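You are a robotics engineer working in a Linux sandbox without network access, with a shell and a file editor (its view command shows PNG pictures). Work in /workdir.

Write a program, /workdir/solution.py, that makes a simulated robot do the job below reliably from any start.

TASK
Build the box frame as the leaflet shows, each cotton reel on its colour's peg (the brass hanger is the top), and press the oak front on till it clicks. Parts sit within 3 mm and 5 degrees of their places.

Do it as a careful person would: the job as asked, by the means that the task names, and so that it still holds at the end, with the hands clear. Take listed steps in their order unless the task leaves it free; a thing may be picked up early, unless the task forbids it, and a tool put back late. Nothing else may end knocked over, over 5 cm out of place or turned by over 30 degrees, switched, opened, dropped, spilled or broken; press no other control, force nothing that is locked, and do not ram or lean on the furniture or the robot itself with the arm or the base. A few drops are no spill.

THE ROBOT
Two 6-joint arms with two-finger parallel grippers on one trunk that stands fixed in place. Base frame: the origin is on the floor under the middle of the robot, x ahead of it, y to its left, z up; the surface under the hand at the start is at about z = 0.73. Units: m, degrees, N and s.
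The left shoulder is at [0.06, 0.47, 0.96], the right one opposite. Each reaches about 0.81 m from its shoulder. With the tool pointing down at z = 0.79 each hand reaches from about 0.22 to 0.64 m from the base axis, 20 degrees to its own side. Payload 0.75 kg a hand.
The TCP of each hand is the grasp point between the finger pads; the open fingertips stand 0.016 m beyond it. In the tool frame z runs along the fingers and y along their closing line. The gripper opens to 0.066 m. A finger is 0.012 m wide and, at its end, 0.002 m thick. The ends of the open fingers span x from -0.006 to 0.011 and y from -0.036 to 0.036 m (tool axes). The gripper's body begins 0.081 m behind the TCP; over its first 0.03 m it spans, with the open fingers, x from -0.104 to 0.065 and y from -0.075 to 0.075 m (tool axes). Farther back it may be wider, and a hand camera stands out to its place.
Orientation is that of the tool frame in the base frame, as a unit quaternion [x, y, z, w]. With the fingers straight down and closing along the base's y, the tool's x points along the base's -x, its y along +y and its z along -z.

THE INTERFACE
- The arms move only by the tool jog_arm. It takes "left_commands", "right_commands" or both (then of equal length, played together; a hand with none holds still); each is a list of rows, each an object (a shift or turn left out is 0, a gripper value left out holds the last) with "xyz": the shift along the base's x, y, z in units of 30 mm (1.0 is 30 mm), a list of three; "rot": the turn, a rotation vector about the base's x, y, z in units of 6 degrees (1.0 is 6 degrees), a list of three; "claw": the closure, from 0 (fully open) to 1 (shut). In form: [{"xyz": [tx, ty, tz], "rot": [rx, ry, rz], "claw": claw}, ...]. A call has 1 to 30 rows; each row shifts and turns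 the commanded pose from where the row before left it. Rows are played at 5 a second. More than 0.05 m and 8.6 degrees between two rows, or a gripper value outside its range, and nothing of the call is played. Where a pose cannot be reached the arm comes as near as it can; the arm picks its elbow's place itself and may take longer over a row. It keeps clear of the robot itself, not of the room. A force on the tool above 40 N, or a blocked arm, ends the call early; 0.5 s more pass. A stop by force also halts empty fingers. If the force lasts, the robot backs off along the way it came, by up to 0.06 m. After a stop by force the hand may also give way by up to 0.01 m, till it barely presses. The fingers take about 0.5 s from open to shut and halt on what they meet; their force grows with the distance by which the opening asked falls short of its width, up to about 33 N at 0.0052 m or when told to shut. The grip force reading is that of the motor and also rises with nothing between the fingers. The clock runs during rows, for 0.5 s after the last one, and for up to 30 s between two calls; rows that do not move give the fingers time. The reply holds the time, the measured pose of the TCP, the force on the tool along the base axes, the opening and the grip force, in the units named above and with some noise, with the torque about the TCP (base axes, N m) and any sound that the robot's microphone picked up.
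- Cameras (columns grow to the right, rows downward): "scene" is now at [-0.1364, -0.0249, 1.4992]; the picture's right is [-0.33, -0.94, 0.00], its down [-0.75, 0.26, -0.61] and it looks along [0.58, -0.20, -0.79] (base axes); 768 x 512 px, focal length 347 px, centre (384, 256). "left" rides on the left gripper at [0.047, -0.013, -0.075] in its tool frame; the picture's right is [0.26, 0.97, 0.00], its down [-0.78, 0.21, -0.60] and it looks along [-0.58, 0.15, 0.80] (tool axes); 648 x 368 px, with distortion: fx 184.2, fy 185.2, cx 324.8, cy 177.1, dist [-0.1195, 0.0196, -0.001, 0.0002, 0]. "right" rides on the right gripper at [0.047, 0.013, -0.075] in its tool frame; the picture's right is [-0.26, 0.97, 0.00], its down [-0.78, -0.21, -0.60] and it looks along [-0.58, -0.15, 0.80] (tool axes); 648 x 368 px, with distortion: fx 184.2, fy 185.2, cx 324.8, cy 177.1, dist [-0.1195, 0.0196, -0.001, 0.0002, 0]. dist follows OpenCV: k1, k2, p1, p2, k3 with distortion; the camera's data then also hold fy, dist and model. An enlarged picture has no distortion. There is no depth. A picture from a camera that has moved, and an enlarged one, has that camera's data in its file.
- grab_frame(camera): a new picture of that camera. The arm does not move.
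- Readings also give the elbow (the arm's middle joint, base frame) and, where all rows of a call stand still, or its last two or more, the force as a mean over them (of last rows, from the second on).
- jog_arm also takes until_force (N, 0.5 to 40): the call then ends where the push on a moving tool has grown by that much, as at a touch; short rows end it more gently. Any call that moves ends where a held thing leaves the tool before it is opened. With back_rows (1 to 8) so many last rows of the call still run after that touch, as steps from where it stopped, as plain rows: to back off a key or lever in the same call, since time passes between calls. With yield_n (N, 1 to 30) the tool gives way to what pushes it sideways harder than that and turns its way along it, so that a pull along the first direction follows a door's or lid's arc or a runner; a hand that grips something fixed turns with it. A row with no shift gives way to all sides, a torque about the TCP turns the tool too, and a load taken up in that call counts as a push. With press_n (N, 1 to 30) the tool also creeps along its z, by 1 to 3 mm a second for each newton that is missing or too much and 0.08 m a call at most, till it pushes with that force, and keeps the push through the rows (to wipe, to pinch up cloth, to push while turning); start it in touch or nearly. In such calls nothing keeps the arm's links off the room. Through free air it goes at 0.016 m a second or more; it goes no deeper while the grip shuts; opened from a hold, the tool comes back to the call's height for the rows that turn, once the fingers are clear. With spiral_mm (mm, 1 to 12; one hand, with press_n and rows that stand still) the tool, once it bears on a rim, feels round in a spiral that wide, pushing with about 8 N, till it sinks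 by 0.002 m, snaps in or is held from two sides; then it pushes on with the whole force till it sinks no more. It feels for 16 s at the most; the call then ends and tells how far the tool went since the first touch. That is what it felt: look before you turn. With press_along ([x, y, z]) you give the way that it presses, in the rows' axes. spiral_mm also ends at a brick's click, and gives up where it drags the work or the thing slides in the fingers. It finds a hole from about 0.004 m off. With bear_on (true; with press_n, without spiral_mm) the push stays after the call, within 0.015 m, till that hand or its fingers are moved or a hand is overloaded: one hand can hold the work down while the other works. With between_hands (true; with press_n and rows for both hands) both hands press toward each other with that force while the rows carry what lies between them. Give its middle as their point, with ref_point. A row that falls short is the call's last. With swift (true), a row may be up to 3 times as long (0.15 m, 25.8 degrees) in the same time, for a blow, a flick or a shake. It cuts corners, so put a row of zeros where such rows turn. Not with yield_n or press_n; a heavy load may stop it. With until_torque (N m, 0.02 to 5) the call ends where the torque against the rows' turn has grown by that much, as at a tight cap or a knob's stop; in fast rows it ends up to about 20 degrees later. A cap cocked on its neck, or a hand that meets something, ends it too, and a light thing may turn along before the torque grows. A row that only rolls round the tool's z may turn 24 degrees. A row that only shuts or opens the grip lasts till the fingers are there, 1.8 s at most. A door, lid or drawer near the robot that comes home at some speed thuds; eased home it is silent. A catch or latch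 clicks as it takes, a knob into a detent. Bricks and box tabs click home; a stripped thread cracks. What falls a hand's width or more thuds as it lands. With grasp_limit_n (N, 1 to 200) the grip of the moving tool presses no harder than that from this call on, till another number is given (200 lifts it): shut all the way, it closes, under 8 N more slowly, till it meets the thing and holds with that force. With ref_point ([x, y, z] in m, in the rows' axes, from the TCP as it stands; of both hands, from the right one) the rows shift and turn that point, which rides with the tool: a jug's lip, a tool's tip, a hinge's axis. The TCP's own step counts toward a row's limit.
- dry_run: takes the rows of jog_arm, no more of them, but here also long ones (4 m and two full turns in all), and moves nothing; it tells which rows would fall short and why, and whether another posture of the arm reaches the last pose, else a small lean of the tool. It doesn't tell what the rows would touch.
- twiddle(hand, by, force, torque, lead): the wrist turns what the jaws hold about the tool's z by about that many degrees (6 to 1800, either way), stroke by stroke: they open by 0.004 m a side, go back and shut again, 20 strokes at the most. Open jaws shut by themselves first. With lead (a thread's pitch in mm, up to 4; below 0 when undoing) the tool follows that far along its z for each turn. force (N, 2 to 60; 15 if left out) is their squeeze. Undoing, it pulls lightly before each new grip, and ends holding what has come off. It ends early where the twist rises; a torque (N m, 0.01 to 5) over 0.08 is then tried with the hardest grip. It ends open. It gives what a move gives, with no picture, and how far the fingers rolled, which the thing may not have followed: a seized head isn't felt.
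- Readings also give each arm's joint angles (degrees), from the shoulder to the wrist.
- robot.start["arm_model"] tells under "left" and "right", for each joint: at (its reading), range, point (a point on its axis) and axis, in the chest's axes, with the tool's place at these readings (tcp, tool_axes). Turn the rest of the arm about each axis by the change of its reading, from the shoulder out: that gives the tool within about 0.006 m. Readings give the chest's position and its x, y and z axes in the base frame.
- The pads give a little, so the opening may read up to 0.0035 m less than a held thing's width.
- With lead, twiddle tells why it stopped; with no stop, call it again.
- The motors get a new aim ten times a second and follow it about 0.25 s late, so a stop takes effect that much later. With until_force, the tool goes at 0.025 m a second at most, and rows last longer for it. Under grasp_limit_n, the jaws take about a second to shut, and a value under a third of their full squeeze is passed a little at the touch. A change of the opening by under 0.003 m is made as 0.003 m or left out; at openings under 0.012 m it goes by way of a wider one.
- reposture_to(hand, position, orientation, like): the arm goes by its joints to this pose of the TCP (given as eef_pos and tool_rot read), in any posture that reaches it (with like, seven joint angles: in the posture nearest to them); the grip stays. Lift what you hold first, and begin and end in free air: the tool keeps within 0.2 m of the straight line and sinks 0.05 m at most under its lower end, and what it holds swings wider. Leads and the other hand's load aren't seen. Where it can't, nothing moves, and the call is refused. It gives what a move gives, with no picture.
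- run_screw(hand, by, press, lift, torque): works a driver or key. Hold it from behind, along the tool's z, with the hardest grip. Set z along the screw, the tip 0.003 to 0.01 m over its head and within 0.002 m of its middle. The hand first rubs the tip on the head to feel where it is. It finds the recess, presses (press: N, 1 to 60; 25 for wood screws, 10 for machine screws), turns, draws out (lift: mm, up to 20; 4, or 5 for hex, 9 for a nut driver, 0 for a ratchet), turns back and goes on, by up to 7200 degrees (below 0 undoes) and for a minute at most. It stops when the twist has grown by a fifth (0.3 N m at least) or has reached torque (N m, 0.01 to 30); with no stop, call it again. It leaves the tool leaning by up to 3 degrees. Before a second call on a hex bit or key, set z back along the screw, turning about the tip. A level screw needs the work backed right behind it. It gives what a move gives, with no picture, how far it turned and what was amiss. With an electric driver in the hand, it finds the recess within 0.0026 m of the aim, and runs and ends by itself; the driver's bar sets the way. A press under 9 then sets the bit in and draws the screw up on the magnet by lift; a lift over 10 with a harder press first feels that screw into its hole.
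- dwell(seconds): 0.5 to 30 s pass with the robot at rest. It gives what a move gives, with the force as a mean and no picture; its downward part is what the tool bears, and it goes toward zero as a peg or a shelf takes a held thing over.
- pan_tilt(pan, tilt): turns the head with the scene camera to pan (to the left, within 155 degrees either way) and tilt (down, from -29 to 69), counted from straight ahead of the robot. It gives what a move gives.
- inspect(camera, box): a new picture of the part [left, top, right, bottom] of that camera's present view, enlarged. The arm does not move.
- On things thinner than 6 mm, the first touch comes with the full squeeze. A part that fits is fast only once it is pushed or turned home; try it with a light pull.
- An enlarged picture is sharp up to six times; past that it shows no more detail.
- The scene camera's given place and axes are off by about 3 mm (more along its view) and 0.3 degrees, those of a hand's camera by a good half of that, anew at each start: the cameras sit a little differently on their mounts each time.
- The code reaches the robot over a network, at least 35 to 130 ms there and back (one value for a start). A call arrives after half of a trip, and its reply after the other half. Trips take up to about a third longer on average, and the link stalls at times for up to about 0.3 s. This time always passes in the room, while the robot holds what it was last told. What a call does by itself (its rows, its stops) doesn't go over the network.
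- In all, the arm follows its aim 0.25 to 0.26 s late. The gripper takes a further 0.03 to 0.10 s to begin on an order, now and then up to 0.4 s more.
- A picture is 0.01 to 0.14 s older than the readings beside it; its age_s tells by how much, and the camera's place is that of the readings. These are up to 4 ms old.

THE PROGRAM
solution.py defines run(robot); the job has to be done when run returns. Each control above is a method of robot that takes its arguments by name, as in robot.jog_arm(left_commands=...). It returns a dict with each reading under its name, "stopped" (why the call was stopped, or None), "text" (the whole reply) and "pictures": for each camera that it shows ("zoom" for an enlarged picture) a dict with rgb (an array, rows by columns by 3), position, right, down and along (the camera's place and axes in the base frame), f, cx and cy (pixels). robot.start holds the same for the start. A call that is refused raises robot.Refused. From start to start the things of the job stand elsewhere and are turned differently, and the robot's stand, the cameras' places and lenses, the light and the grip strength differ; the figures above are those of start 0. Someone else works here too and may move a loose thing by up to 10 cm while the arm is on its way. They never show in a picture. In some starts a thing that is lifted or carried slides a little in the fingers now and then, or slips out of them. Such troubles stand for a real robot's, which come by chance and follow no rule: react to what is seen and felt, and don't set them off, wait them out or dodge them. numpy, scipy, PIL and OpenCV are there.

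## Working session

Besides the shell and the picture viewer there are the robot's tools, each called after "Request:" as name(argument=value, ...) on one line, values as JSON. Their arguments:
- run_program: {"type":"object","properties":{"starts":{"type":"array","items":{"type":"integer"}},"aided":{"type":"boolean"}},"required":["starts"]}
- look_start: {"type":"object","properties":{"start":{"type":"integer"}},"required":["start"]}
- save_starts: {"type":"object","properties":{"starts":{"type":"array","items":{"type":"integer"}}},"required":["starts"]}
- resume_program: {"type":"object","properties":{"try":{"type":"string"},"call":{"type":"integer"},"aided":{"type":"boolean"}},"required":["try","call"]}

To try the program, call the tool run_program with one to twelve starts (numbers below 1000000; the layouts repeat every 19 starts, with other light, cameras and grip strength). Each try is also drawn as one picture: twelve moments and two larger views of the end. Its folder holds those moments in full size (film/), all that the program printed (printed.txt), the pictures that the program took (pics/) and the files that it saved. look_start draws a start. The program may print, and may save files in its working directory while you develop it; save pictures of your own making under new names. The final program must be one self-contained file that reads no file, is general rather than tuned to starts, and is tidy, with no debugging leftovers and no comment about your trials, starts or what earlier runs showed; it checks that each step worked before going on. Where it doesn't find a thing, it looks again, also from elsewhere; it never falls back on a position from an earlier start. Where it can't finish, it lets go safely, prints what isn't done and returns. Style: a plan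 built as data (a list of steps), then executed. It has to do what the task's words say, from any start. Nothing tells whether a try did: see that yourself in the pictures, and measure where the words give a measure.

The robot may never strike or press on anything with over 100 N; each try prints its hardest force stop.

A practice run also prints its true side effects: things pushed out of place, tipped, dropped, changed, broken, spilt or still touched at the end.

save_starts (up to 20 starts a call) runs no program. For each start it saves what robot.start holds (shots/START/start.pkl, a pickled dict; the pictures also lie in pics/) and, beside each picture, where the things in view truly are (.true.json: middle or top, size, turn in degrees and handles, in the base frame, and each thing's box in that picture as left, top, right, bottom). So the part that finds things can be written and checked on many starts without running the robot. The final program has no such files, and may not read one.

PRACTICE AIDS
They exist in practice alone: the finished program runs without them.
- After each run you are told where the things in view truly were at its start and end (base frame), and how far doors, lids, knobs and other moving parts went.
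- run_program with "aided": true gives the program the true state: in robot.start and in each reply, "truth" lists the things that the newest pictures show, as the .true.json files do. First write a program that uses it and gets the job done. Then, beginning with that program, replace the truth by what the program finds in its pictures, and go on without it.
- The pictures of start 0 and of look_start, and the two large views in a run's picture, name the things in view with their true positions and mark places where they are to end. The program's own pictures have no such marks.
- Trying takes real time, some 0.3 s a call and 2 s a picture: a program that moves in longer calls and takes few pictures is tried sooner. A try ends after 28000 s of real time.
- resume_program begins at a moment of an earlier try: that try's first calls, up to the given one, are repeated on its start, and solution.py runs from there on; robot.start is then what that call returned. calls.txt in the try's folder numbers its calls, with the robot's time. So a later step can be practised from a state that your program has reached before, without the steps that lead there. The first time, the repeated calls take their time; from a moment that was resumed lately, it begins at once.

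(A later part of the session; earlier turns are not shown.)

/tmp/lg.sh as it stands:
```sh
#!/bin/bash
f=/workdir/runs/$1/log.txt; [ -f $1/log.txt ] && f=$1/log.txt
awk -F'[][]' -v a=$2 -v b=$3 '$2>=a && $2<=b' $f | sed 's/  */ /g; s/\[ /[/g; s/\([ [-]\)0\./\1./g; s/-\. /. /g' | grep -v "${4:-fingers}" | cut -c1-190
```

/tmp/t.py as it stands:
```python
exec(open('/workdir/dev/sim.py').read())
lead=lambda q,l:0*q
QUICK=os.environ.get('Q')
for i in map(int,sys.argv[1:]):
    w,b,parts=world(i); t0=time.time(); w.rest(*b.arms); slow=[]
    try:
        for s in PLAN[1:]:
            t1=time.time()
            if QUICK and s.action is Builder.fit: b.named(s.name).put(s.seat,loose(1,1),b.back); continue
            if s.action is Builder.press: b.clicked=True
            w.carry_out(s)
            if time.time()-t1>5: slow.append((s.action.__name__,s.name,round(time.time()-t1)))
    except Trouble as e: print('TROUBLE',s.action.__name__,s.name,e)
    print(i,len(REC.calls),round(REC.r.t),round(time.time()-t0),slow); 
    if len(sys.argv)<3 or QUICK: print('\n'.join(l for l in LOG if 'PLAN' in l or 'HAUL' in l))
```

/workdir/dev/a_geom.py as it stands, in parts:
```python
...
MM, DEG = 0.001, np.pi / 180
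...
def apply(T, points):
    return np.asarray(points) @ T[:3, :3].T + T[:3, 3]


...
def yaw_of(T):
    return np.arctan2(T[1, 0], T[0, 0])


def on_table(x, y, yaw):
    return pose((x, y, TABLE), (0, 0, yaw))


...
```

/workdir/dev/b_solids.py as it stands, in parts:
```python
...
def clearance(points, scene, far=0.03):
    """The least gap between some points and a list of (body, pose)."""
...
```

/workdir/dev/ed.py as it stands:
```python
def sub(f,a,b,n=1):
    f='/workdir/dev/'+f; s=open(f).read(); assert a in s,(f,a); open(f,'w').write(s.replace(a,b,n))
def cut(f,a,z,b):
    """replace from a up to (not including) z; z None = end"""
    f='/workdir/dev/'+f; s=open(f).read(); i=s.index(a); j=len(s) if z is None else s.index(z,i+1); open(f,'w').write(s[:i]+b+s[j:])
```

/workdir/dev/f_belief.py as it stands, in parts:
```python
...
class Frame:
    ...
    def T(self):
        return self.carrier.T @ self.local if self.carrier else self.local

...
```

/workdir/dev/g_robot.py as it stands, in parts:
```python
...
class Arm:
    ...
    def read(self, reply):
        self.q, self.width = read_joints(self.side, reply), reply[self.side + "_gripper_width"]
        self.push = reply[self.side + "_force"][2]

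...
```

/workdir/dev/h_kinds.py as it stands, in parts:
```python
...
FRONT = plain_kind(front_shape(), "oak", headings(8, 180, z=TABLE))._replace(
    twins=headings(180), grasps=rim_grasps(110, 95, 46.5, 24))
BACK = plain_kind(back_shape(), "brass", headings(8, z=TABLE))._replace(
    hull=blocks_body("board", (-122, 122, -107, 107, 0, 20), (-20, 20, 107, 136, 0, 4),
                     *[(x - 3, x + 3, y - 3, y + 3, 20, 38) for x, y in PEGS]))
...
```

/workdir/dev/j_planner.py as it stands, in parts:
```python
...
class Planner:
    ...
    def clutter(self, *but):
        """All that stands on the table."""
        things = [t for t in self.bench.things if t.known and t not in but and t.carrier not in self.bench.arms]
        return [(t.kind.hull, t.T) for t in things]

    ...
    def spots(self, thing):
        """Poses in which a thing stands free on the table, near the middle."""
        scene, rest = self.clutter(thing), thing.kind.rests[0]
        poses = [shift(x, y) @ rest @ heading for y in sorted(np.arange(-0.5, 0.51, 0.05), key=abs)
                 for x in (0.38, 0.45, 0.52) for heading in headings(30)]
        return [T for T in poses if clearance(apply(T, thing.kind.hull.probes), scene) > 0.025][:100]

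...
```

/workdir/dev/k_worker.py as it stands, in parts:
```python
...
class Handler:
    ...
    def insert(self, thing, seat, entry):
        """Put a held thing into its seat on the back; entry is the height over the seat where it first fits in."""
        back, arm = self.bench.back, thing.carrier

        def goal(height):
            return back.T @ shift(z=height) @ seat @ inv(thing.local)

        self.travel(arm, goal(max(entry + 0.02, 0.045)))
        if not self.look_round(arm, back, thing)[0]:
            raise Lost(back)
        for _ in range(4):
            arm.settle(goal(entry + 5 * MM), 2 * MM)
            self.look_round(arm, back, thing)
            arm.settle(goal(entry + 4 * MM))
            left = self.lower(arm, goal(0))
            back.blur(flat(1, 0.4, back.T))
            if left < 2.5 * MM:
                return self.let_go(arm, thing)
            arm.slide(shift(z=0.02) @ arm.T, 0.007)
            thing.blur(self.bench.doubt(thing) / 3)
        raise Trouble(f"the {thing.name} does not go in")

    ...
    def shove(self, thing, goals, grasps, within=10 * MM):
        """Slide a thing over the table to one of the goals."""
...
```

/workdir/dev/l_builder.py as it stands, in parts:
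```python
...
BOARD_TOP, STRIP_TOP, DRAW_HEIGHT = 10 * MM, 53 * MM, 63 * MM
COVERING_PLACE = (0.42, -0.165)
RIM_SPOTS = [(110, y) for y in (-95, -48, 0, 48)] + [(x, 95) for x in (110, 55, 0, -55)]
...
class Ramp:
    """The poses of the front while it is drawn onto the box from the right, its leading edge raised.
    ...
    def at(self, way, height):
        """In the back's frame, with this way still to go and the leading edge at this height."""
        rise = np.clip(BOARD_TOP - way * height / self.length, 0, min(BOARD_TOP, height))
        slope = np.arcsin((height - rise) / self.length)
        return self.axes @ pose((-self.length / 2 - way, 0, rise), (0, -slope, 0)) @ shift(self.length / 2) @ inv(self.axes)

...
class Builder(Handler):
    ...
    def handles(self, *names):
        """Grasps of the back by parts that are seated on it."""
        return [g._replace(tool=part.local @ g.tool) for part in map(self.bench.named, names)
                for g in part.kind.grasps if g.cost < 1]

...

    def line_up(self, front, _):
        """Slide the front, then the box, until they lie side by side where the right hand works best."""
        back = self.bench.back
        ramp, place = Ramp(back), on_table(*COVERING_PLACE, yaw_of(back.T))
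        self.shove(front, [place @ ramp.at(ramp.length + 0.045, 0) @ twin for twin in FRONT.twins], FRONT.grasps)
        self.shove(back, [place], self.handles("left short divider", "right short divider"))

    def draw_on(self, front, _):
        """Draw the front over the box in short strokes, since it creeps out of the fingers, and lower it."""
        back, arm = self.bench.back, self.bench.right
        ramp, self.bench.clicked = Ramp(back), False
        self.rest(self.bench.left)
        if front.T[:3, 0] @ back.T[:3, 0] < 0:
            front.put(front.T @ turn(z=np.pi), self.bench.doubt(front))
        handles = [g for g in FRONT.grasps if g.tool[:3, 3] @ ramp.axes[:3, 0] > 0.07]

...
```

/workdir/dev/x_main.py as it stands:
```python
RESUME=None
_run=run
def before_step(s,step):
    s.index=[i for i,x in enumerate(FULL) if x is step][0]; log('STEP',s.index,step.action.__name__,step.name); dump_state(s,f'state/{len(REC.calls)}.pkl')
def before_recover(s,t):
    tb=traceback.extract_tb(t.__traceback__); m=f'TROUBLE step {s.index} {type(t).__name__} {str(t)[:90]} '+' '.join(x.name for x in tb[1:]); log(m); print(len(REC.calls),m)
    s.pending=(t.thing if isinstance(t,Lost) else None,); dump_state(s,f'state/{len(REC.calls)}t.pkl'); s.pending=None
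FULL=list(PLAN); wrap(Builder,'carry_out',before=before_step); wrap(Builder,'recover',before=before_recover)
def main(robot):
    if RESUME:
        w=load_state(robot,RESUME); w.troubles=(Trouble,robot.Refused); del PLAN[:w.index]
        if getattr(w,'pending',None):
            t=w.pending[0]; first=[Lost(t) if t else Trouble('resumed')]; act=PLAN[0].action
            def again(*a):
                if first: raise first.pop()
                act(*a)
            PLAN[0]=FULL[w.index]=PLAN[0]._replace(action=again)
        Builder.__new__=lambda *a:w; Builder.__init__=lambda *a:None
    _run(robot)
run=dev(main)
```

View /tmp/a.png

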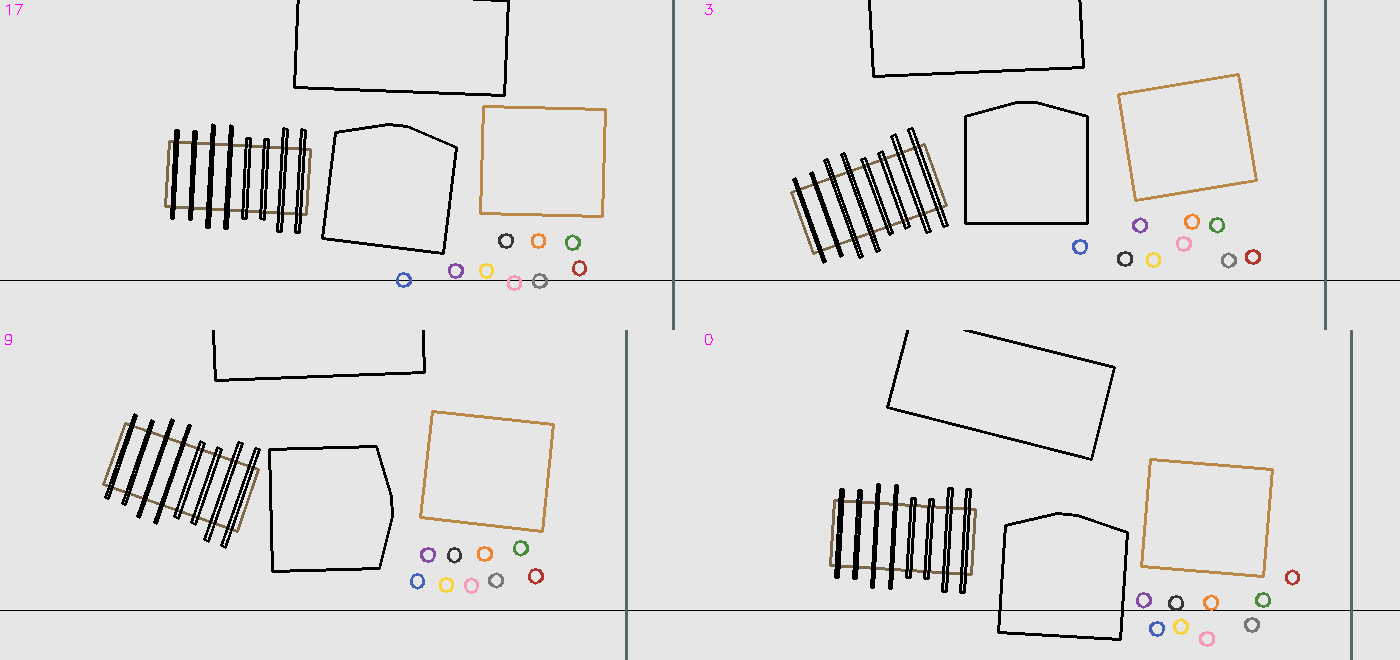

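```bash
cd /workdir; cat > /tmp/e2.py <<'EOF'
exec(open('/workdir/dev/ed.py').read())
cut('l_builder.py','    def line_up','    def draw_on','''    def line_up(self, front, _):
        """Slide the front and the box until they lie side by side where the right hand works best."""
        back = self.bench.back
        ramp, scene = Ramp(back), self.planner.clutter(back, *self.parts)
        beside = ramp.at(ramp.length + 0.045, 0)
        both = np.vstack([BACK.hull.probes, apply(beside, FRONT.hull.probes)])
        place = max((on_table(x, y, yaw_of(back.T)) for x, y in COVERING_PLACES),
                    key=lambda T: clearance(apply(T, both), scene, 0.015))
        moves = [(front, [place @ beside @ twin for twin in FRONT.twins], FRONT.grasps),
                 (back, [place], self.handles("left short divider", "right short divider"))]
        for move in moves if back.T[1, 3] > place[1, 3] else moves[::-1]:
            self.shove(*move)

''')
sub('l_builder.py','COVERING_PLACE = (0.42, -0.165)','COVERING_PLACES = [(x, y) for y in (-0.165, -0.18, -0.145, -0.2, -0.12, -0.22) for x in (0.42, 0.4, 0.38)]')
sub('k_worker.py','if left < 2.5 * MM:','if left < 4 * MM:')
sub('j_planner.py','np.arange(-0.5, 0.51, 0.05)','np.arange(-0.55, 0.36, 0.05)')
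EOF
python /tmp/e2.py; Q=1 python /tmp/t.py $(seq 0 18) 2>&1 | grep -v "HAUL" | tr '\n' ';'; python dev/build.py x_dev.py x_main.py
```

```text
0 80 187 5 [];1 83 199 5 [];2 87 201 6 [];3 89 206 6 [];4 88 203 5 [];5 81 191 5 [];6 80 188 5 [];7 78 182 5 [];8 78 197 6 [];9 82 203 6 [];10 80 188 5 [];11 81 202 6 [];12 80 198 6 [];13 79 184 5 [];14 88 205 6 [];15 82 199 5 [];16 80 186 5 [];17 87 205 5 [];18 73 183 5 [];1962 lines
```

Request:
run_program(starts=[100,101,102,103,104,105,106,107,108,109,110,111])

```text
start 100: the program ran to its end; ended at 1327 s after 717 calls; force stops 0; side effects: none; picture: runs/031_start100/film.png
truly, at the start (base frame, m): box frame back middle [0.435, -0.069, 0.749], turned -87.0 degrees; long lining strip middle [0.443, 0.126, 0.757], turned 15.0 degrees; long lining strip middle [0.434, 0.16, 0.757], turned 15.0 degrees; short lining strip middle [0.424, 0.195, 0.757], turned 15.0 degrees; short lining strip middle [0.415, 0.23, 0.757], turned 15.0 degrees; long divider middle [0.406, 0.265, 0.752], turned 15.0 degrees; long divider middle [0.397, 0.3, 0.752], turned 15.0 degrees; short divider middle [0.387, 0.334, 0.752], turned 15.0 degrees; short divider middle [0.378, 0.369, 0.752], turned 15.0 degrees; red cotton reel middle [0.304, -0.526, 0.744], turned -116.0 degrees; orange cotton reel middle [0.322, -0.39, 0.744], turned -97.0 degrees; yellow cotton reel middle [0.263, -0.313, 0.744], turned -82.0 degrees; green cotton reel middle [0.239, -0.472, 0.744], turned -102.0 degrees; blue cotton reel middle [0.249, -0.228, 0.744], turned -122.0 degrees; purple cotton reel middle [0.323, -0.272, 0.744], turned -89.0 degrees; pink cotton reel middle [0.255, -0.358, 0.744], turned 1.0 degrees
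truly, at the end (base frame, m): box frame back middle [0.439, -0.166, 0.749], turned -87.0 degrees; long lining strip middle [0.508, -0.162, 0.761], turned -86.0 degrees; long lining strip middle [0.34, -0.172, 0.761], turned 93.0 degrees; short lining strip middle [0.418, -0.068, 0.761], turned -177.0 degrees; short lining strip middle [0.43, -0.266, 0.761], turned -177.0 degrees; long divider middle [0.451, -0.166, 0.766], turned 93.0 degrees; long divider middle [0.396, -0.169, 0.766], turned 93.0 degrees; short divider middle [0.422, -0.135, 0.766], turned -176.0 degrees; short divider middle [0.426, -0.2, 0.766], turned 4.0 degrees; red cotton reel middle [0.475, -0.099, 0.764], turned 67.0 degrees; orange cotton reel middle [0.479, -0.164, 0.764], turned 85.0 degrees; yellow cotton reel middle [0.483, -0.228, 0.764], turned -33.0 degrees; green cotton reel middle [0.42, -0.102, 0.764], turned 129.0 degrees; blue cotton reel middle [0.424, -0.167, 0.764], turned -43.0 degrees; purple cotton reel middle [0.428, -0.231, 0.764], turned -130.0 degrees; pink cotton reel middle [0.366, -0.105, 0.764], turned -108.0 degrees
The box frame is built, and its front has clicked home.
calls 717 real 2628 cpu 428

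start 101: the program ran to its end; ended at 1466 s after 762 calls; force stops 0; side effects: none; picture: runs/031_start101/film.png
truly, at the start (base frame, m): box frame back middle [0.446, -0.063, 0.749], turned -86.0 degrees; long lining strip middle [0.431, 0.11, 0.757], turned 6.0 degrees; long lining strip middle [0.428, 0.146, 0.757], turned 6.0 degrees; short lining strip middle [0.424, 0.182, 0.757], turned 6.0 degrees; short lining strip middle [0.421, 0.218, 0.757], turned 6.0 degrees; long divider middle [0.417, 0.254, 0.752], turned 6.0 degrees; long divider middle [0.414, 0.289, 0.752], turned 6.0 degrees; short divider middle [0.41, 0.325, 0.752], turned 6.0 degrees; short divider middle [0.407, 0.361, 0.752], turned 6.0 degrees; red cotton reel middle [0.297, -0.5, 0.744], turned -101.0 degrees; orange cotton reel middle [0.349, -0.388, 0.744], turned -95.0 degrees; yellow cotton reel middle [0.303, -0.309, 0.744], turned -80.0 degrees; green cotton reel middle [0.349, -0.457, 0.744], turned -87.0 degrees; blue cotton reel middle [0.298, -0.26, 0.744], turned -108.0 degrees; purple cotton reel middle [0.361, -0.238, 0.744], turned -103.0 degrees; pink cotton reel middle [0.285, -0.365, 0.744], turned -101.0 degrees
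truly, at the end (base frame, m): box frame back middle [0.437, -0.163, 0.749], turned -86.0 degrees; long lining strip middle [0.506, -0.158, 0.761], turned -86.0 degrees; long lining strip middle [0.338, -0.171, 0.761], turned 94.0 degrees; short lining strip middle [0.414, -0.066, 0.761], turned -176.0 degrees; short lining strip middle [0.429, -0.263, 0.761], turned -176.0 degrees; long divider middle [0.449, -0.163, 0.766], turned 94.0 degrees; long divider middle [0.394, -0.167, 0.766], turned 94.0 degrees; short divider middle [0.419, -0.133, 0.766], turned -176.0 degrees; short divider middle [0.424, -0.197, 0.766], turned -176.0 degrees; red cotton reel middle [0.472, -0.095, 0.764], turned 131.0 degrees; orange cotton reel middle [0.477, -0.16, 0.764], turned 150.0 degrees; yellow cotton reel middle [0.482, -0.225, 0.764], turned 89.0 degrees; green cotton reel middle [0.418, -0.099, 0.764], turned 112.0 degrees; blue cotton reel middle [0.422, -0.164, 0.764], turned 27.0 degrees; purple cotton reel middle [0.427, -0.23, 0.764], turned 125.0 degrees; pink cotton reel middle [0.363, -0.103, 0.764], turned 143.0 degrees
The box frame is built, and its front has clicked home.
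calls 762 real 2691 cpu 436

start 102: the program ran to its end; ended at 1331 s after 713 calls; force stops 0; side effects: none; picture: runs/031_start102/film.png
truly, at the start (base frame, m): box frame back middle [0.386, -0.116, 0.749], turned -79.0 degrees; long lining strip middle [0.374, 0.069, 0.757], turned -10.0 degrees; long lining strip middle [0.38, 0.104, 0.757], turned -10.0 degrees; short lining strip middle [0.387, 0.14, 0.757], turned -10.0 degrees; short lining strip middle [0.393, 0.175, 0.757], turned -10.0 degrees; long divider middle [0.399, 0.211, 0.752], turned -10.0 degrees; long divider middle [0.405, 0.246, 0.752], turned -10.0 degrees; short divider middle [0.412, 0.282, 0.752], turned -10.0 degrees; short divider middle [0.418, 0.317, 0.752], turned -10.0 degrees; red cotton reel middle [0.262, -0.564, 0.744], turned -92.0 degrees; orange cotton reel middle [0.311, -0.44, 0.744], turned -88.0 degrees; yellow cotton reel middle [0.256, -0.333, 0.744], turned -101.0 degrees; green cotton reel middle [0.3, -0.494, 0.744], turned -85.0 degrees; blue cotton reel middle [0.251, -0.289, 0.744], turned -89.0 degrees; purple cotton reel middle [0.304, -0.304, 0.744], turned -91.0 degrees; pink cotton reel middle [0.265, -0.41, 0.744], turned -84.0 degrees
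truly, at the end (base frame, m): box frame back middle [0.434, -0.165, 0.749], turned -79.0 degrees; long lining strip middle [0.503, -0.152, 0.761], turned -79.0 degrees; long lining strip middle [0.337, -0.183, 0.761], turned -79.0 degrees; short lining strip middle [0.402, -0.07, 0.761], turned -169.0 degrees; short lining strip middle [0.438, -0.265, 0.761], turned -169.0 degrees; long divider middle [0.447, -0.163, 0.766], turned 101.0 degrees; long divider middle [0.393, -0.173, 0.766], turned 101.0 degrees; short divider middle [0.414, -0.136, 0.766], turned -169.0 degrees; short divider middle [0.426, -0.199, 0.766], turned -169.0 degrees; red cotton reel middle [0.462, -0.093, 0.764], turned -161.0 degrees; orange cotton reel middle [0.474, -0.157, 0.764], turned -61.0 degrees; yellow cotton reel middle [0.485, -0.222, 0.764], turned -45.0 degrees; green cotton reel middle [0.407, -0.104, 0.764], turned -73.0 degrees; blue cotton reel middle [0.42, -0.168, 0.764], turned -77.0 degrees; purple cotton reel middle [0.431, -0.232, 0.764], turned -28.0 degrees; pink cotton reel middle [0.354, -0.114, 0.764], turned -44.0 degrees
The box frame is built, and its front has clicked home.
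calls 713 real 2558 cpu 434

start 103: the program ran to its end; ended at 1528 s after 838 calls; force stops 0; side effects: none; picture: runs/031_start103/film.png
truly, at the start (base frame, m): box frame back middle [0.492, -0.109, 0.749], turned -173.0 degrees; long lining strip middle [0.429, 0.105, 0.757], turned 16.0 degrees; long lining strip middle [0.419, 0.139, 0.757], turned 16.0 degrees; short lining strip middle [0.409, 0.174, 0.757], turned 16.0 degrees; short lining strip middle [0.399, 0.209, 0.757], turned 16.0 degrees; long divider middle [0.389, 0.243, 0.752], turned 16.0 degrees; long divider middle [0.379, 0.278, 0.752], turned 16.0 degrees; short divider middle [0.369, 0.312, 0.752], turned 16.0 degrees; short divider middle [0.359, 0.347, 0.752], turned 16.0 degrees; red cotton reel middle [0.354, -0.549, 0.744], turned 50.0 degrees; orange cotton reel middle [0.358, -0.424, 0.744], turned 165.0 degrees; yellow cotton reel middle [0.28, -0.35, 0.744], turned -95.0 degrees; green cotton reel middle [0.288, -0.518, 0.744], turned -112.0 degrees; blue cotton reel middle [0.299, -0.231, 0.744], turned -121.0 degrees; purple cotton reel middle [0.341, -0.285, 0.744], turned -77.0 degrees; pink cotton reel middle [0.304, -0.398, 0.744], turned -80.0 degrees
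truly, at the end (base frame, m): box frame back middle [0.42, -0.178, 0.749], turned -172.0 degrees; long lining strip middle [0.43, -0.247, 0.761], turned 8.0 degrees; long lining strip middle [0.406, -0.081, 0.761], turned -172.0 degrees; short lining strip middle [0.516, -0.15, 0.761], turned 98.0 degrees; short lining strip middle [0.32, -0.178, 0.761], turned 98.0 degrees; long divider middle [0.422, -0.192, 0.766], turned 8.0 degrees; long divider middle [0.414, -0.137, 0.766], turned 8.0 degrees; short divider middle [0.45, -0.16, 0.766], turned 98.0 degrees; short divider middle [0.386, -0.169, 0.766], turned 98.0 degrees; red cotton reel middle [0.49, -0.208, 0.764], turned -44.0 degrees; orange cotton reel middle [0.427, -0.218, 0.764], turned 135.0 degrees; yellow cotton reel middle [0.362, -0.227, 0.764], turned -103.0 degrees; green cotton reel middle [0.482, -0.154, 0.764], turned 111.0 degrees; blue cotton reel middle [0.418, -0.164, 0.764], turned 107.0 degrees; purple cotton reel middle [0.353, -0.173, 0.764], turned -177.0 degrees; pink cotton reel middle [0.474, -0.099, 0.764], turned 13.0 degrees
287 TROUBLE step 10 Lost the white reel is not where it was fit fetch take seize approach glance
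The box frame is built, and its front has clicked home.
calls 838 real 2587 cpu 361

start 104: the program ran to its end; ended at 272 s after 178 calls; force stops 0; side effects: none; picture: runs/031_start104/film.png
truly, at the start (base frame, m): box frame back middle [0.493, -0.065, 0.749], turned -179.0 degrees; long lining strip middle [0.518, 0.118, 0.757], turned -19.0 degrees; long lining strip middle [0.53, 0.152, 0.757], turned -19.0 degrees; short lining strip middle [0.542, 0.186, 0.757], turned -19.0 degrees; short lining strip middle [0.553, 0.22, 0.757], turned -19.0 degrees; long divider middle [0.565, 0.254, 0.752], turned -19.0 degrees; long divider middle [0.577, 0.288, 0.752], turned -19.0 degrees; short divider middle [0.589, 0.322, 0.752], turned -19.0 degrees; short divider middle [0.601, 0.356, 0.752], turned -19.0 degrees; red cotton reel middle [0.357, -0.473, 0.744], turned -65.0 degrees; orange cotton reel middle [0.402, -0.371, 0.744], turned -102.0 degrees; yellow cotton reel middle [0.34, -0.294, 0.744], turned -108.0 degrees; green cotton reel middle [0.413, -0.443, 0.744], turned -90.0 degrees; blue cotton reel middle [0.348, -0.236, 0.744], turned -87.0 degrees; purple cotton reel middle [0.401, -0.258, 0.744], turned -101.0 degrees; pink cotton reel middle [0.339, -0.344, 0.744], turned -94.0 degrees
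truly, at the end (base frame, m): box frame back middle [0.493, -0.065, 0.749], turned -179.0 degrees; long lining strip middle [0.518, 0.118, 0.757], turned -19.0 degrees; long lining strip middle [0.53, 0.152, 0.757], turned -19.0 degrees; short lining strip middle [0.542, 0.186, 0.757], turned -19.0 degrees; short lining strip middle [0.553, 0.22, 0.757], turned -19.0 degrees; long divider middle [0.565, 0.254, 0.752], turned -19.0 degrees; long divider middle [0.577, 0.288, 0.752], turned -19.0 degrees; short divider middle [0.589, 0.322, 0.752], turned -19.0 degrees; short divider middle [0.601, 0.356, 0.752], turned -19.0 degrees; red cotton reel middle [0.357, -0.473, 0.744], turned -65.0 degrees; orange cotton reel middle [0.402, -0.371, 0.744], turned -102.0 degrees; yellow cotton reel middle [0.34, -0.294, 0.744], turned -108.0 degrees; green cotton reel middle [0.413, -0.443, 0.744], turned -90.0 degrees; blue cotton reel middle [0.348, -0.236, 0.744], turned -87.0 degrees; purple cotton reel middle [0.401, -0.258, 0.744], turned -101.0 degrees; pink cotton reel middle [0.339, -0.344, 0.744], turned -94.0 degrees
21 TROUBLE step 0 Lost the yellow reel is not where it was survey seek
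43 TROUBLE step 0 Lost the yellow reel is not where it was survey seek
65 TROUBLE step 0 Lost the yellow reel is not where it was survey seek
87 TROUBLE step 0 Lost the yellow reel is not where it was survey seek
109 TROUBLE step 0 Lost the yellow reel is not where it was survey seek
131 TROUBLE step 0 Lost the yellow reel is not where it was survey seek
153 TROUBLE step 0 Lost the yellow reel is not where it was survey seek
Stopped: the yellow reel is not where it was. Not done: survey the table, gauge the arms, fit the red reel, fit the orange reel, fit the yellow reel, fit the green reel, fit the blue reel, fit the purple reel, fit the pink reel, fit the black reel, fit the white reel, pull in the back, fit the top lining, fit the bottom lining, fit the left lining, fit the right lining, fit the upper long divider, fit the lower long divider, fit the left short divider, fit the right short divider, line up the oak front, draw on the oak front, press the oak front, check the oak front.
calls 178 real 443 cpu 68

start 105: the program ran to its end; ended at 1309 s after 742 calls; force stops 0; side effects: none; picture: runs/031_start105/film.png
truly, at the start (base frame, m): box frame back middle [0.417, -0.067, 0.749], turned -89.0 degrees; long lining strip middle [0.399, 0.125, 0.757], turned 3.0 degrees; long lining strip middle [0.397, 0.161, 0.757], turned 3.0 degrees; short lining strip middle [0.396, 0.197, 0.757], turned 3.0 degrees; short lining strip middle [0.394, 0.233, 0.757], turned 3.0 degrees; long divider middle [0.392, 0.268, 0.752], turned 3.0 degrees; long divider middle [0.391, 0.304, 0.752], turned 3.0 degrees; short divider middle [0.389, 0.34, 0.752], turned 3.0 degrees; short divider middle [0.387, 0.376, 0.752], turned 3.0 degrees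; red cotton reel middle [0.297, -0.506, 0.744], turned -95.0 degrees; orange cotton reel middle [0.382, -0.371, 0.744], turned 13.0 degrees; yellow cotton reel middle [0.312, -0.307, 0.744], turned -106.0 degrees; green cotton reel middle [0.344, -0.482, 0.744], turned -88.0 degrees; blue cotton reel middle [0.288, -0.24, 0.744], turned -93.0 degrees; purple cotton reel middle [0.369, -0.255, 0.744], turned -66.0 degrees; pink cotton reel middle [0.29, -0.356, 0.744], turned -92.0 degrees
truly, at the end (base frame, m): box frame back middle [0.433, -0.167, 0.749], turned -89.0 degrees; long lining strip middle [0.503, -0.166, 0.761], turned -89.0 degrees; long lining strip middle [0.334, -0.169, 0.761], turned -89.0 degrees; short lining strip middle [0.417, -0.068, 0.761], turned 1.0 degrees; short lining strip middle [0.42, -0.267, 0.761], turned -179.0 degrees; long divider middle [0.446, -0.167, 0.766], turned 91.0 degrees; long divider middle [0.391, -0.168, 0.766], turned 91.0 degrees; short divider middle [0.418, -0.135, 0.766], turned -179.0 degrees; short divider middle [0.419, -0.2, 0.766], turned 1.0 degrees; red cotton reel middle [0.472, -0.101, 0.764], turned 118.0 degrees; orange cotton reel middle [0.473, -0.166, 0.764], turned 179.0 degrees; yellow cotton reel middle [0.474, -0.231, 0.764], turned -90.0 degrees; green cotton reel middle [0.417, -0.102, 0.764], turned -178.0 degrees; blue cotton reel middle [0.418, -0.168, 0.764], turned -68.0 degrees; purple cotton reel middle [0.419, -0.232, 0.764], turned -141.0 degrees; pink cotton reel middle [0.363, -0.103, 0.764], turned 74.0 degrees
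32 TROUBLE step 2 Lost the oak front is not where it was fit fetch take seize approach glance
The box frame is built, and its front has clicked home.
calls 742 real 2477 cpu 381

start 106: the program ran to its end; ended at 1274 s after 702 calls; force stops 0; side effects: none; picture: runs/031_start106/film.png
truly, at the start (base frame, m): box frame back middle [0.446, -0.069, 0.749], turned -180.0 degrees; long lining strip middle [0.452, 0.101, 0.757], turned 9.0 degrees; long lining strip middle [0.446, 0.136, 0.757], turned 9.0 degrees; short lining strip middle [0.441, 0.172, 0.757], turned 9.0 degrees; short lining strip middle [0.435, 0.207, 0.757], turned 9.0 degrees; long divider middle [0.43, 0.243, 0.752], turned 9.0 degrees; long divider middle [0.424, 0.279, 0.752], turned 9.0 degrees; short divider middle [0.418, 0.314, 0.752], turned 9.0 degrees; short divider middle [0.413, 0.35, 0.752], turned 9.0 degrees; red cotton reel middle [0.352, -0.468, 0.744], turned -85.0 degrees; orange cotton reel middle [0.412, -0.386, 0.744], turned -93.0 degrees; yellow cotton reel middle [0.342, -0.288, 0.744], turned -74.0 degrees; green cotton reel middle [0.413, -0.466, 0.744], turned -97.0 degrees; blue cotton reel middle [0.344, -0.243, 0.744], turned -92.0 degrees; purple cotton reel middle [0.399, -0.259, 0.744], turned 67.0 degrees; pink cotton reel middle [0.337, -0.347, 0.744], turned -89.0 degrees
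truly, at the end (base frame, m): box frame back middle [0.418, -0.182, 0.749], turned -179.0 degrees; long lining strip middle [0.418, -0.252, 0.761], turned 1.0 degrees; long lining strip middle [0.418, -0.084, 0.761], turned -179.0 degrees; short lining strip middle [0.517, -0.167, 0.761], turned -90.0 degrees; short lining strip middle [0.319, -0.169, 0.761], turned -89.0 degrees; long divider middle [0.418, -0.196, 0.766], turned -179.0 degrees; long divider middle [0.418, -0.141, 0.766], turned -179.0 degrees; short divider middle [0.45, -0.168, 0.766], turned 90.0 degrees; short divider middle [0.385, -0.169, 0.766], turned 90.0 degrees; red cotton reel middle [0.483, -0.222, 0.764], turned 173.0 degrees; orange cotton reel middle [0.419, -0.222, 0.764], turned 12.0 degrees; yellow cotton reel middle [0.354, -0.223, 0.764], turned -88.0 degrees; green cotton reel middle [0.483, -0.167, 0.764], turned -127.0 degrees; blue cotton reel middle [0.418, -0.167, 0.764], turned 136.0 degrees; purple cotton reel middle [0.353, -0.168, 0.764], turned -172.0 degrees; pink cotton reel middle [0.483, -0.112, 0.764], turned 20.0 degrees
The box frame is built, and its front has clicked home.
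calls 702 real 2512 cpu 395

start 107: the program ran to its end; ended at 1491 s after 820 calls; force stops 0; side effects: none; picture: runs/031_start107/film.png
truly, at the start (base frame, m): box frame back middle [0.482, -0.075, 0.749], turned -172.0 degrees; long lining strip middle [0.514, 0.12, 0.757], turned -10.0 degrees; long lining strip middle [0.52, 0.155, 0.757], turned -10.0 degrees; short lining strip middle [0.526, 0.191, 0.757], turned -10.0 degrees; short lining strip middle [0.532, 0.226, 0.757], turned -10.0 degrees; long divider middle [0.538, 0.262, 0.752], turned -10.0 degrees; long divider middle [0.545, 0.297, 0.752], turned -10.0 degrees; short divider middle [0.551, 0.333, 0.752], turned -10.0 degrees; short divider middle [0.557, 0.368, 0.752], turned -10.0 degrees; red cotton reel middle [0.334, -0.512, 0.744], turned -99.0 degrees; orange cotton reel middle [0.398, -0.39, 0.744], turned -76.0 degrees; yellow cotton reel middle [0.337, -0.296, 0.744], turned -86.0 degrees; green cotton reel middle [0.379, -0.474, 0.744], turned -93.0 degrees; blue cotton reel middle [0.363, -0.242, 0.744], turned -93.0 degrees; purple cotton reel middle [0.416, -0.249, 0.744], turned -90.0 degrees; pink cotton reel middle [0.342, -0.352, 0.744], turned -88.0 degrees
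truly, at the end (base frame, m): box frame back middle [0.422, -0.178, 0.749], turned -172.0 degrees; long lining strip middle [0.432, -0.247, 0.761], turned 8.0 degrees; long lining strip middle [0.408, -0.081, 0.761], turned 8.0 degrees; short lining strip middle [0.518, -0.15, 0.761], turned -82.0 degrees; short lining strip middle [0.322, -0.179, 0.761], turned -82.0 degrees; long divider middle [0.423, -0.192, 0.766], turned 8.0 degrees; long divider middle [0.415, -0.138, 0.766], turned 8.0 degrees; short divider middle [0.452, -0.16, 0.766], turned -82.0 degrees; short divider middle [0.387, -0.17, 0.766], turned -82.0 degrees; red cotton reel middle [0.492, -0.209, 0.764], turned -179.0 degrees; orange cotton reel middle [0.428, -0.218, 0.764], turned -88.0 degrees; yellow cotton reel middle [0.364, -0.228, 0.764], turned -67.0 degrees; green cotton reel middle [0.484, -0.154, 0.764], turned 35.0 degrees; blue cotton reel middle [0.419, -0.164, 0.764], turned 76.0 degrees; purple cotton reel middle [0.356, -0.173, 0.764], turned -13.0 degrees; pink cotton reel middle [0.475, -0.1, 0.764], turned 1.0 degrees
569 TROUBLE step 17 Trouble the lower long divider sits badly fit confirm
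The box frame is built, and its front has clicked home.
calls 820 real 2648 cpu 394

start 108: the program ran to its end; ended at 1408 s after 769 calls; force stops 0; side effects: none; picture: runs/031_start108/film.png
truly, at the start (base frame, m): box frame back middle [0.437, -0.135, 0.749], turned -93.0 degrees; long lining strip middle [0.395, 0.043, 0.757], turned 9.0 degrees; long lining strip middle [0.389, 0.078, 0.757], turned 9.0 degrees; short lining strip middle [0.384, 0.114, 0.757], turned 9.0 degrees; short lining strip middle [0.378, 0.149, 0.757], turned 9.0 degrees; long divider middle [0.372, 0.185, 0.752], turned 9.0 degrees; long divider middle [0.367, 0.22, 0.752], turned 9.0 degrees; short divider middle [0.361, 0.256, 0.752], turned 9.0 degrees; short divider middle [0.355, 0.292, 0.752], turned 9.0 degrees; red cotton reel middle [0.248, -0.522, 0.744], turned 137.0 degrees; orange cotton reel middle [0.306, -0.43, 0.744], turned -67.0 degrees; yellow cotton reel middle [0.243, -0.335, 0.744], turned -95.0 degrees; green cotton reel middle [0.322, -0.501, 0.744], turned -113.0 degrees; blue cotton reel middle [0.255, -0.242, 0.744], turned -104.0 degrees; purple cotton reel middle [0.293, -0.303, 0.744], turned 70.0 degrees; pink cotton reel middle [0.246, -0.387, 0.744], turned -122.0 degrees
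truly, at the end (base frame, m): box frame back middle [0.43, -0.162, 0.749], turned -93.0 degrees; long lining strip middle [0.499, -0.165, 0.761], turned 87.0 degrees; long lining strip middle [0.331, -0.158, 0.761], turned 87.0 degrees; short lining strip middle [0.42, -0.062, 0.761], turned 177.0 degrees; short lining strip middle [0.41, -0.26, 0.761], turned 177.0 degrees; long divider middle [0.442, -0.163, 0.766], turned 87.0 degrees; long divider middle [0.387, -0.16, 0.766], turned 87.0 degrees; short divider middle [0.417, -0.129, 0.766], turned 178.0 degrees; short divider middle [0.413, -0.194, 0.766], turned 178.0 degrees; red cotton reel middle [0.473, -0.098, 0.764], turned -11.0 degrees; orange cotton reel middle [0.47, -0.163, 0.764], turned 5.0 degrees; yellow cotton reel middle [0.467, -0.228, 0.764], turned -97.0 degrees; green cotton reel middle [0.419, -0.096, 0.764], turned -26.0 degrees; blue cotton reel middle [0.415, -0.162, 0.764], turned -89.0 degrees; purple cotton reel middle [0.412, -0.226, 0.764], turned 82.0 degrees; pink cotton reel middle [0.364, -0.093, 0.764], turned -144.0 degrees
The box frame is built, and its front has clicked home.
calls 769 real 2515 cpu 368

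start 109: the program ran to its end; ended at 1391 s after 752 calls; force stops 0; side effects: none; picture: runs/031_start109/film.png
truly, at the start (base frame, m): box frame back middle [0.45, -0.078, 0.749], turned 96.0 degrees; long lining strip middle [0.376, 0.141, 0.757], turned -21.0 degrees; long lining strip middle [0.389, 0.174, 0.757], turned -21.0 degrees; short lining strip middle [0.403, 0.208, 0.757], turned -21.0 degrees; short lining strip middle [0.416, 0.241, 0.757], turned -21.0 degrees; long divider middle [0.429, 0.275, 0.752], turned -21.0 degrees; long divider middle [0.442, 0.309, 0.752], turned -21.0 degrees; short divider middle [0.455, 0.342, 0.752], turned -21.0 degrees; short divider middle [0.468, 0.376, 0.752], turned -21.0 degrees; red cotton reel middle [0.333, -0.531, 0.744], turned -74.0 degrees; orange cotton reel middle [0.32, -0.371, 0.744], turned -84.0 degrees; yellow cotton reel middle [0.261, -0.284, 0.744], turned -94.0 degrees; green cotton reel middle [0.246, -0.472, 0.744], turned 79.0 degrees; blue cotton reel middle [0.281, -0.203, 0.744], turned -77.0 degrees; purple cotton reel middle [0.313, -0.265, 0.744], turned -83.0 degrees; pink cotton reel middle [0.237, -0.337, 0.744], turned -85.0 degrees
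truly, at the end (base frame, m): box frame back middle [0.408, -0.164, 0.749], turned 97.0 degrees; long lining strip middle [0.338, -0.172, 0.761], turned -83.0 degrees; long lining strip middle [0.506, -0.152, 0.761], turned 97.0 degrees; short lining strip middle [0.433, -0.26, 0.761], turned -173.0 degrees; short lining strip middle [0.41, -0.063, 0.761], turned -173.0 degrees; long divider middle [0.394, -0.166, 0.766], turned 96.0 degrees; long divider middle [0.449, -0.159, 0.766], turned 97.0 degrees; short divider middle [0.425, -0.195, 0.766], turned 7.0 degrees; short divider middle [0.418, -0.13, 0.766], turned -173.0 degrees; red cotton reel middle [0.375, -0.232, 0.764], turned -143.0 degrees; orange cotton reel middle [0.368, -0.168, 0.764], turned 16.0 degrees; yellow cotton reel middle [0.361, -0.103, 0.764], turned 136.0 degrees; green cotton reel middle [0.429, -0.227, 0.764], turned -152.0 degrees; blue cotton reel middle [0.422, -0.162, 0.764], turned 117.0 degrees; purple cotton reel middle [0.415, -0.097, 0.764], turned -18.0 degrees; pink cotton reel middle [0.484, -0.22, 0.764], turned 77.0 degrees
The box frame is built, and its front has clicked home.
calls 752 real 2626 cpu 413

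start 110: the program ran to its end; ended at 1325 s after 749 calls; force stops 0; side effects: none; picture: runs/031_start110/film.png
truly, at the start (base frame, m): box frame back middle [0.445, -0.079, 0.749], turned -94.0 degrees; long lining strip middle [0.327, 0.118, 0.757], turned -6.0 degrees; long lining strip middle [0.331, 0.154, 0.757], turned -6.0 degrees; short lining strip middle [0.334, 0.189, 0.757], turned -6.0 degrees; short lining strip middle [0.338, 0.225, 0.757], turned -6.0 degrees; long divider middle [0.341, 0.261, 0.752], turned -6.0 degrees; long divider middle [0.345, 0.297, 0.752], turned -6.0 degrees; short divider middle [0.348, 0.333, 0.752], turned -6.0 degrees; short divider middle [0.352, 0.369, 0.752], turned -6.0 degrees; red cotton reel middle [0.256, -0.462, 0.744], turned -82.0 degrees; orange cotton reel middle [0.311, -0.377, 0.744], turned -90.0 degrees; yellow cotton reel middle [0.241, -0.287, 0.744], turned -96.0 degrees; green cotton reel middle [0.301, -0.42, 0.744], turned -84.0 degrees; blue cotton reel middle [0.242, -0.172, 0.744], turned -83.0 degrees; purple cotton reel middle [0.294, -0.253, 0.744], turned -78.0 degrees; pink cotton reel middle [0.262, -0.367, 0.744], turned -96.0 degrees
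truly, at the end (base frame, m): box frame back middle [0.43, -0.173, 0.749], turned -95.0 degrees; long lining strip middle [0.5, -0.179, 0.761], turned 85.0 degrees; long lining strip middle [0.332, -0.165, 0.761], turned 85.0 degrees; short lining strip middle [0.423, -0.072, 0.761], turned 175.0 degrees; short lining strip middle [0.407, -0.27, 0.761], turned 175.0 degrees; long divider middle [0.442, -0.174, 0.766], turned 85.0 degrees; long divider middle [0.388, -0.17, 0.766], turned 85.0 degrees; short divider middle [0.418, -0.14, 0.766], turned 175.0 degrees; short divider middle [0.413, -0.204, 0.766], turned 175.0 degrees; red cotton reel middle [0.476, -0.11, 0.764], turned 169.0 degrees; orange cotton reel middle [0.471, -0.175, 0.764], turned -35.0 degrees; yellow cotton reel middle [0.465, -0.24, 0.764], turned -26.0 degrees; green cotton reel middle [0.421, -0.106, 0.764], turned -163.0 degrees; blue cotton reel middle [0.416, -0.171, 0.764], turned 108.0 degrees; purple cotton reel middle [0.41, -0.237, 0.764], turned -25.0 degrees; pink cotton reel middle [0.367, -0.102, 0.764], turned 158.0 degrees
The box frame is built, and its front has clicked home.
calls 749 real 2530 cpu 379

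start 111: the program ran to its end; ended at 1404 s after 755 calls; force stops 0; side effects: none; picture: runs/031_start111/film.png
truly, at the start (base frame, m): box frame back middle [0.423, -0.081, 0.749], turned -81.0 degrees; long lining strip middle [0.446, 0.121, 0.757], turned -19.0 degrees; long lining strip middle [0.458, 0.155, 0.757], turned -19.0 degrees; short lining strip middle [0.47, 0.189, 0.757], turned -19.0 degrees; short lining strip middle [0.481, 0.223, 0.757], turned -19.0 degrees; long divider middle [0.493, 0.257, 0.752], turned -19.0 degrees; long divider middle [0.505, 0.291, 0.752], turned -19.0 degrees; short divider middle [0.517, 0.325, 0.752], turned -19.0 degrees; short divider middle [0.529, 0.359, 0.752], turned -19.0 degrees; red cotton reel middle [0.245, -0.49, 0.744], turned 115.0 degrees; orange cotton reel middle [0.333, -0.393, 0.744], turned -81.0 degrees; yellow cotton reel middle [0.249, -0.31, 0.744], turned 37.0 degrees; green cotton reel middle [0.3, -0.449, 0.744], turned 160.0 degrees; blue cotton reel middle [0.249, -0.18, 0.744], turned -75.0 degrees; purple cotton reel middle [0.34, -0.273, 0.744], turned -83.0 degrees; pink cotton reel middle [0.25, -0.36, 0.744], turned -78.0 degrees
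truly, at the end (base frame, m): box frame back middle [0.433, -0.16, 0.749], turned -81.0 degrees; long lining strip middle [0.501, -0.149, 0.761], turned -81.0 degrees; long lining strip middle [0.335, -0.176, 0.761], turned -81.0 degrees; short lining strip middle [0.402, -0.065, 0.761], turned -171.0 degrees; short lining strip middle [0.434, -0.261, 0.761], turned -171.0 degrees; long divider middle [0.445, -0.159, 0.766], turned 99.0 degrees; long divider middle [0.391, -0.168, 0.766], turned 99.0 degrees; short divider middle [0.413, -0.131, 0.766], turned -171.0 degrees; short divider middle [0.423, -0.195, 0.766], turned 9.0 degrees; red cotton reel middle [0.462, -0.089, 0.764], turned 50.0 degrees; orange cotton reel middle [0.473, -0.153, 0.764], turned 98.0 degrees; yellow cotton reel middle [0.483, -0.218, 0.764], turned 47.0 degrees; green cotton reel middle [0.408, -0.098, 0.764], turned -12.0 degrees; blue cotton reel middle [0.418, -0.163, 0.764], turned -54.0 degrees; purple cotton reel middle [0.429, -0.226, 0.764], turned -178.0 degrees; pink cotton reel middle [0.353, -0.107, 0.764], turned 2.0 degrees
480 TROUBLE step 17 Trouble the lower long divider sits badly fit confirm
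The box frame is built, and its front has clicked home.
calls 755 real 2679 cpu 438
```

```bash
cd /workdir; /tmp/lg.sh 031_start104 0 22 | head -50; ls runs/031_start104/pics | head -12
```

```text
[0] STEP 0 survey table
[8] obs back True s.88n411 [-1.9 -.9 . . . . ]
[8] FIND back True [493.9 -51.7 730. . . -178.9]
[8] obs rack True s.82n301 [2.1 3.4 . . . . ]
[8] FIND rack True [561.9 235.7 730. . . -19.6]
[8] obs oak front True s.98n460 [1.5 -.4 . . . -.2]
[8] FIND oak front True [567.2 -378.1 730. . . 83.1]
[8] obs white reel True s.93n47 [. -.3 . . . . ]
[8] FIND white reel True [348.1 -393.8 744. . . . ]
[8] obs black reel True s.92n56 [. . . . . -.]
[8] FIND black reel True [399.3 -310.7 744. . . . ]
[8] obs pink reel True s.91n60 [. . . . . -.]
[8] FIND pink reel True [338.3 -344.1 744. . . . ]
[8] obs purple reel True s.00n32 [.6 1.6 . . . . ]
[8] FIND purple reel True [400.9 -258.3 744. . . . ]
[8] obs blue reel True s.00n39 [-.1 -.1 . . . . ]
[8] FIND blue reel True [348.1 -236.7 744. . . . ]
[8] obs green reel True s.96n46 [-.1 -.2 . . . . ]
[8] FIND green reel True [411.8 -443.8 744. . . . ]
[8] FIND yellow reel False [. . . . . .]
[8] obs orange reel True s.73n27|s.73n27 [. . . . . .]
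[8] FIND orange reel True [401.7 -371.7 744. . . . ]
[8] obs red reel True s.97n48 [. . . . . -.]
[8] FIND red reel True [355.5 -473.4 744. . . . ]
[11] FIND yellow reel False [. . . . . .]
[12] FIND yellow reel False [. . . . . .]
[15] FIND yellow reel False [. . . . . .]
[16] FIND yellow reel False [. . . . . .]
[20] FIND yellow reel False [. . . . . .]
[21] FIND yellow reel False [. . . . . .]
[21] TROUBLE step 0 Lost the yellow reel is not where it was survey seek
[22] grip left 76.0 .066
000_left.json
000_left.png
000_right.json
000_right.png
000_scene.json
000_scene.png
005_scene.json
005_scene.png
006_zoom.json
006_zoom.png
007_zoom.json
007_zoom.png
```

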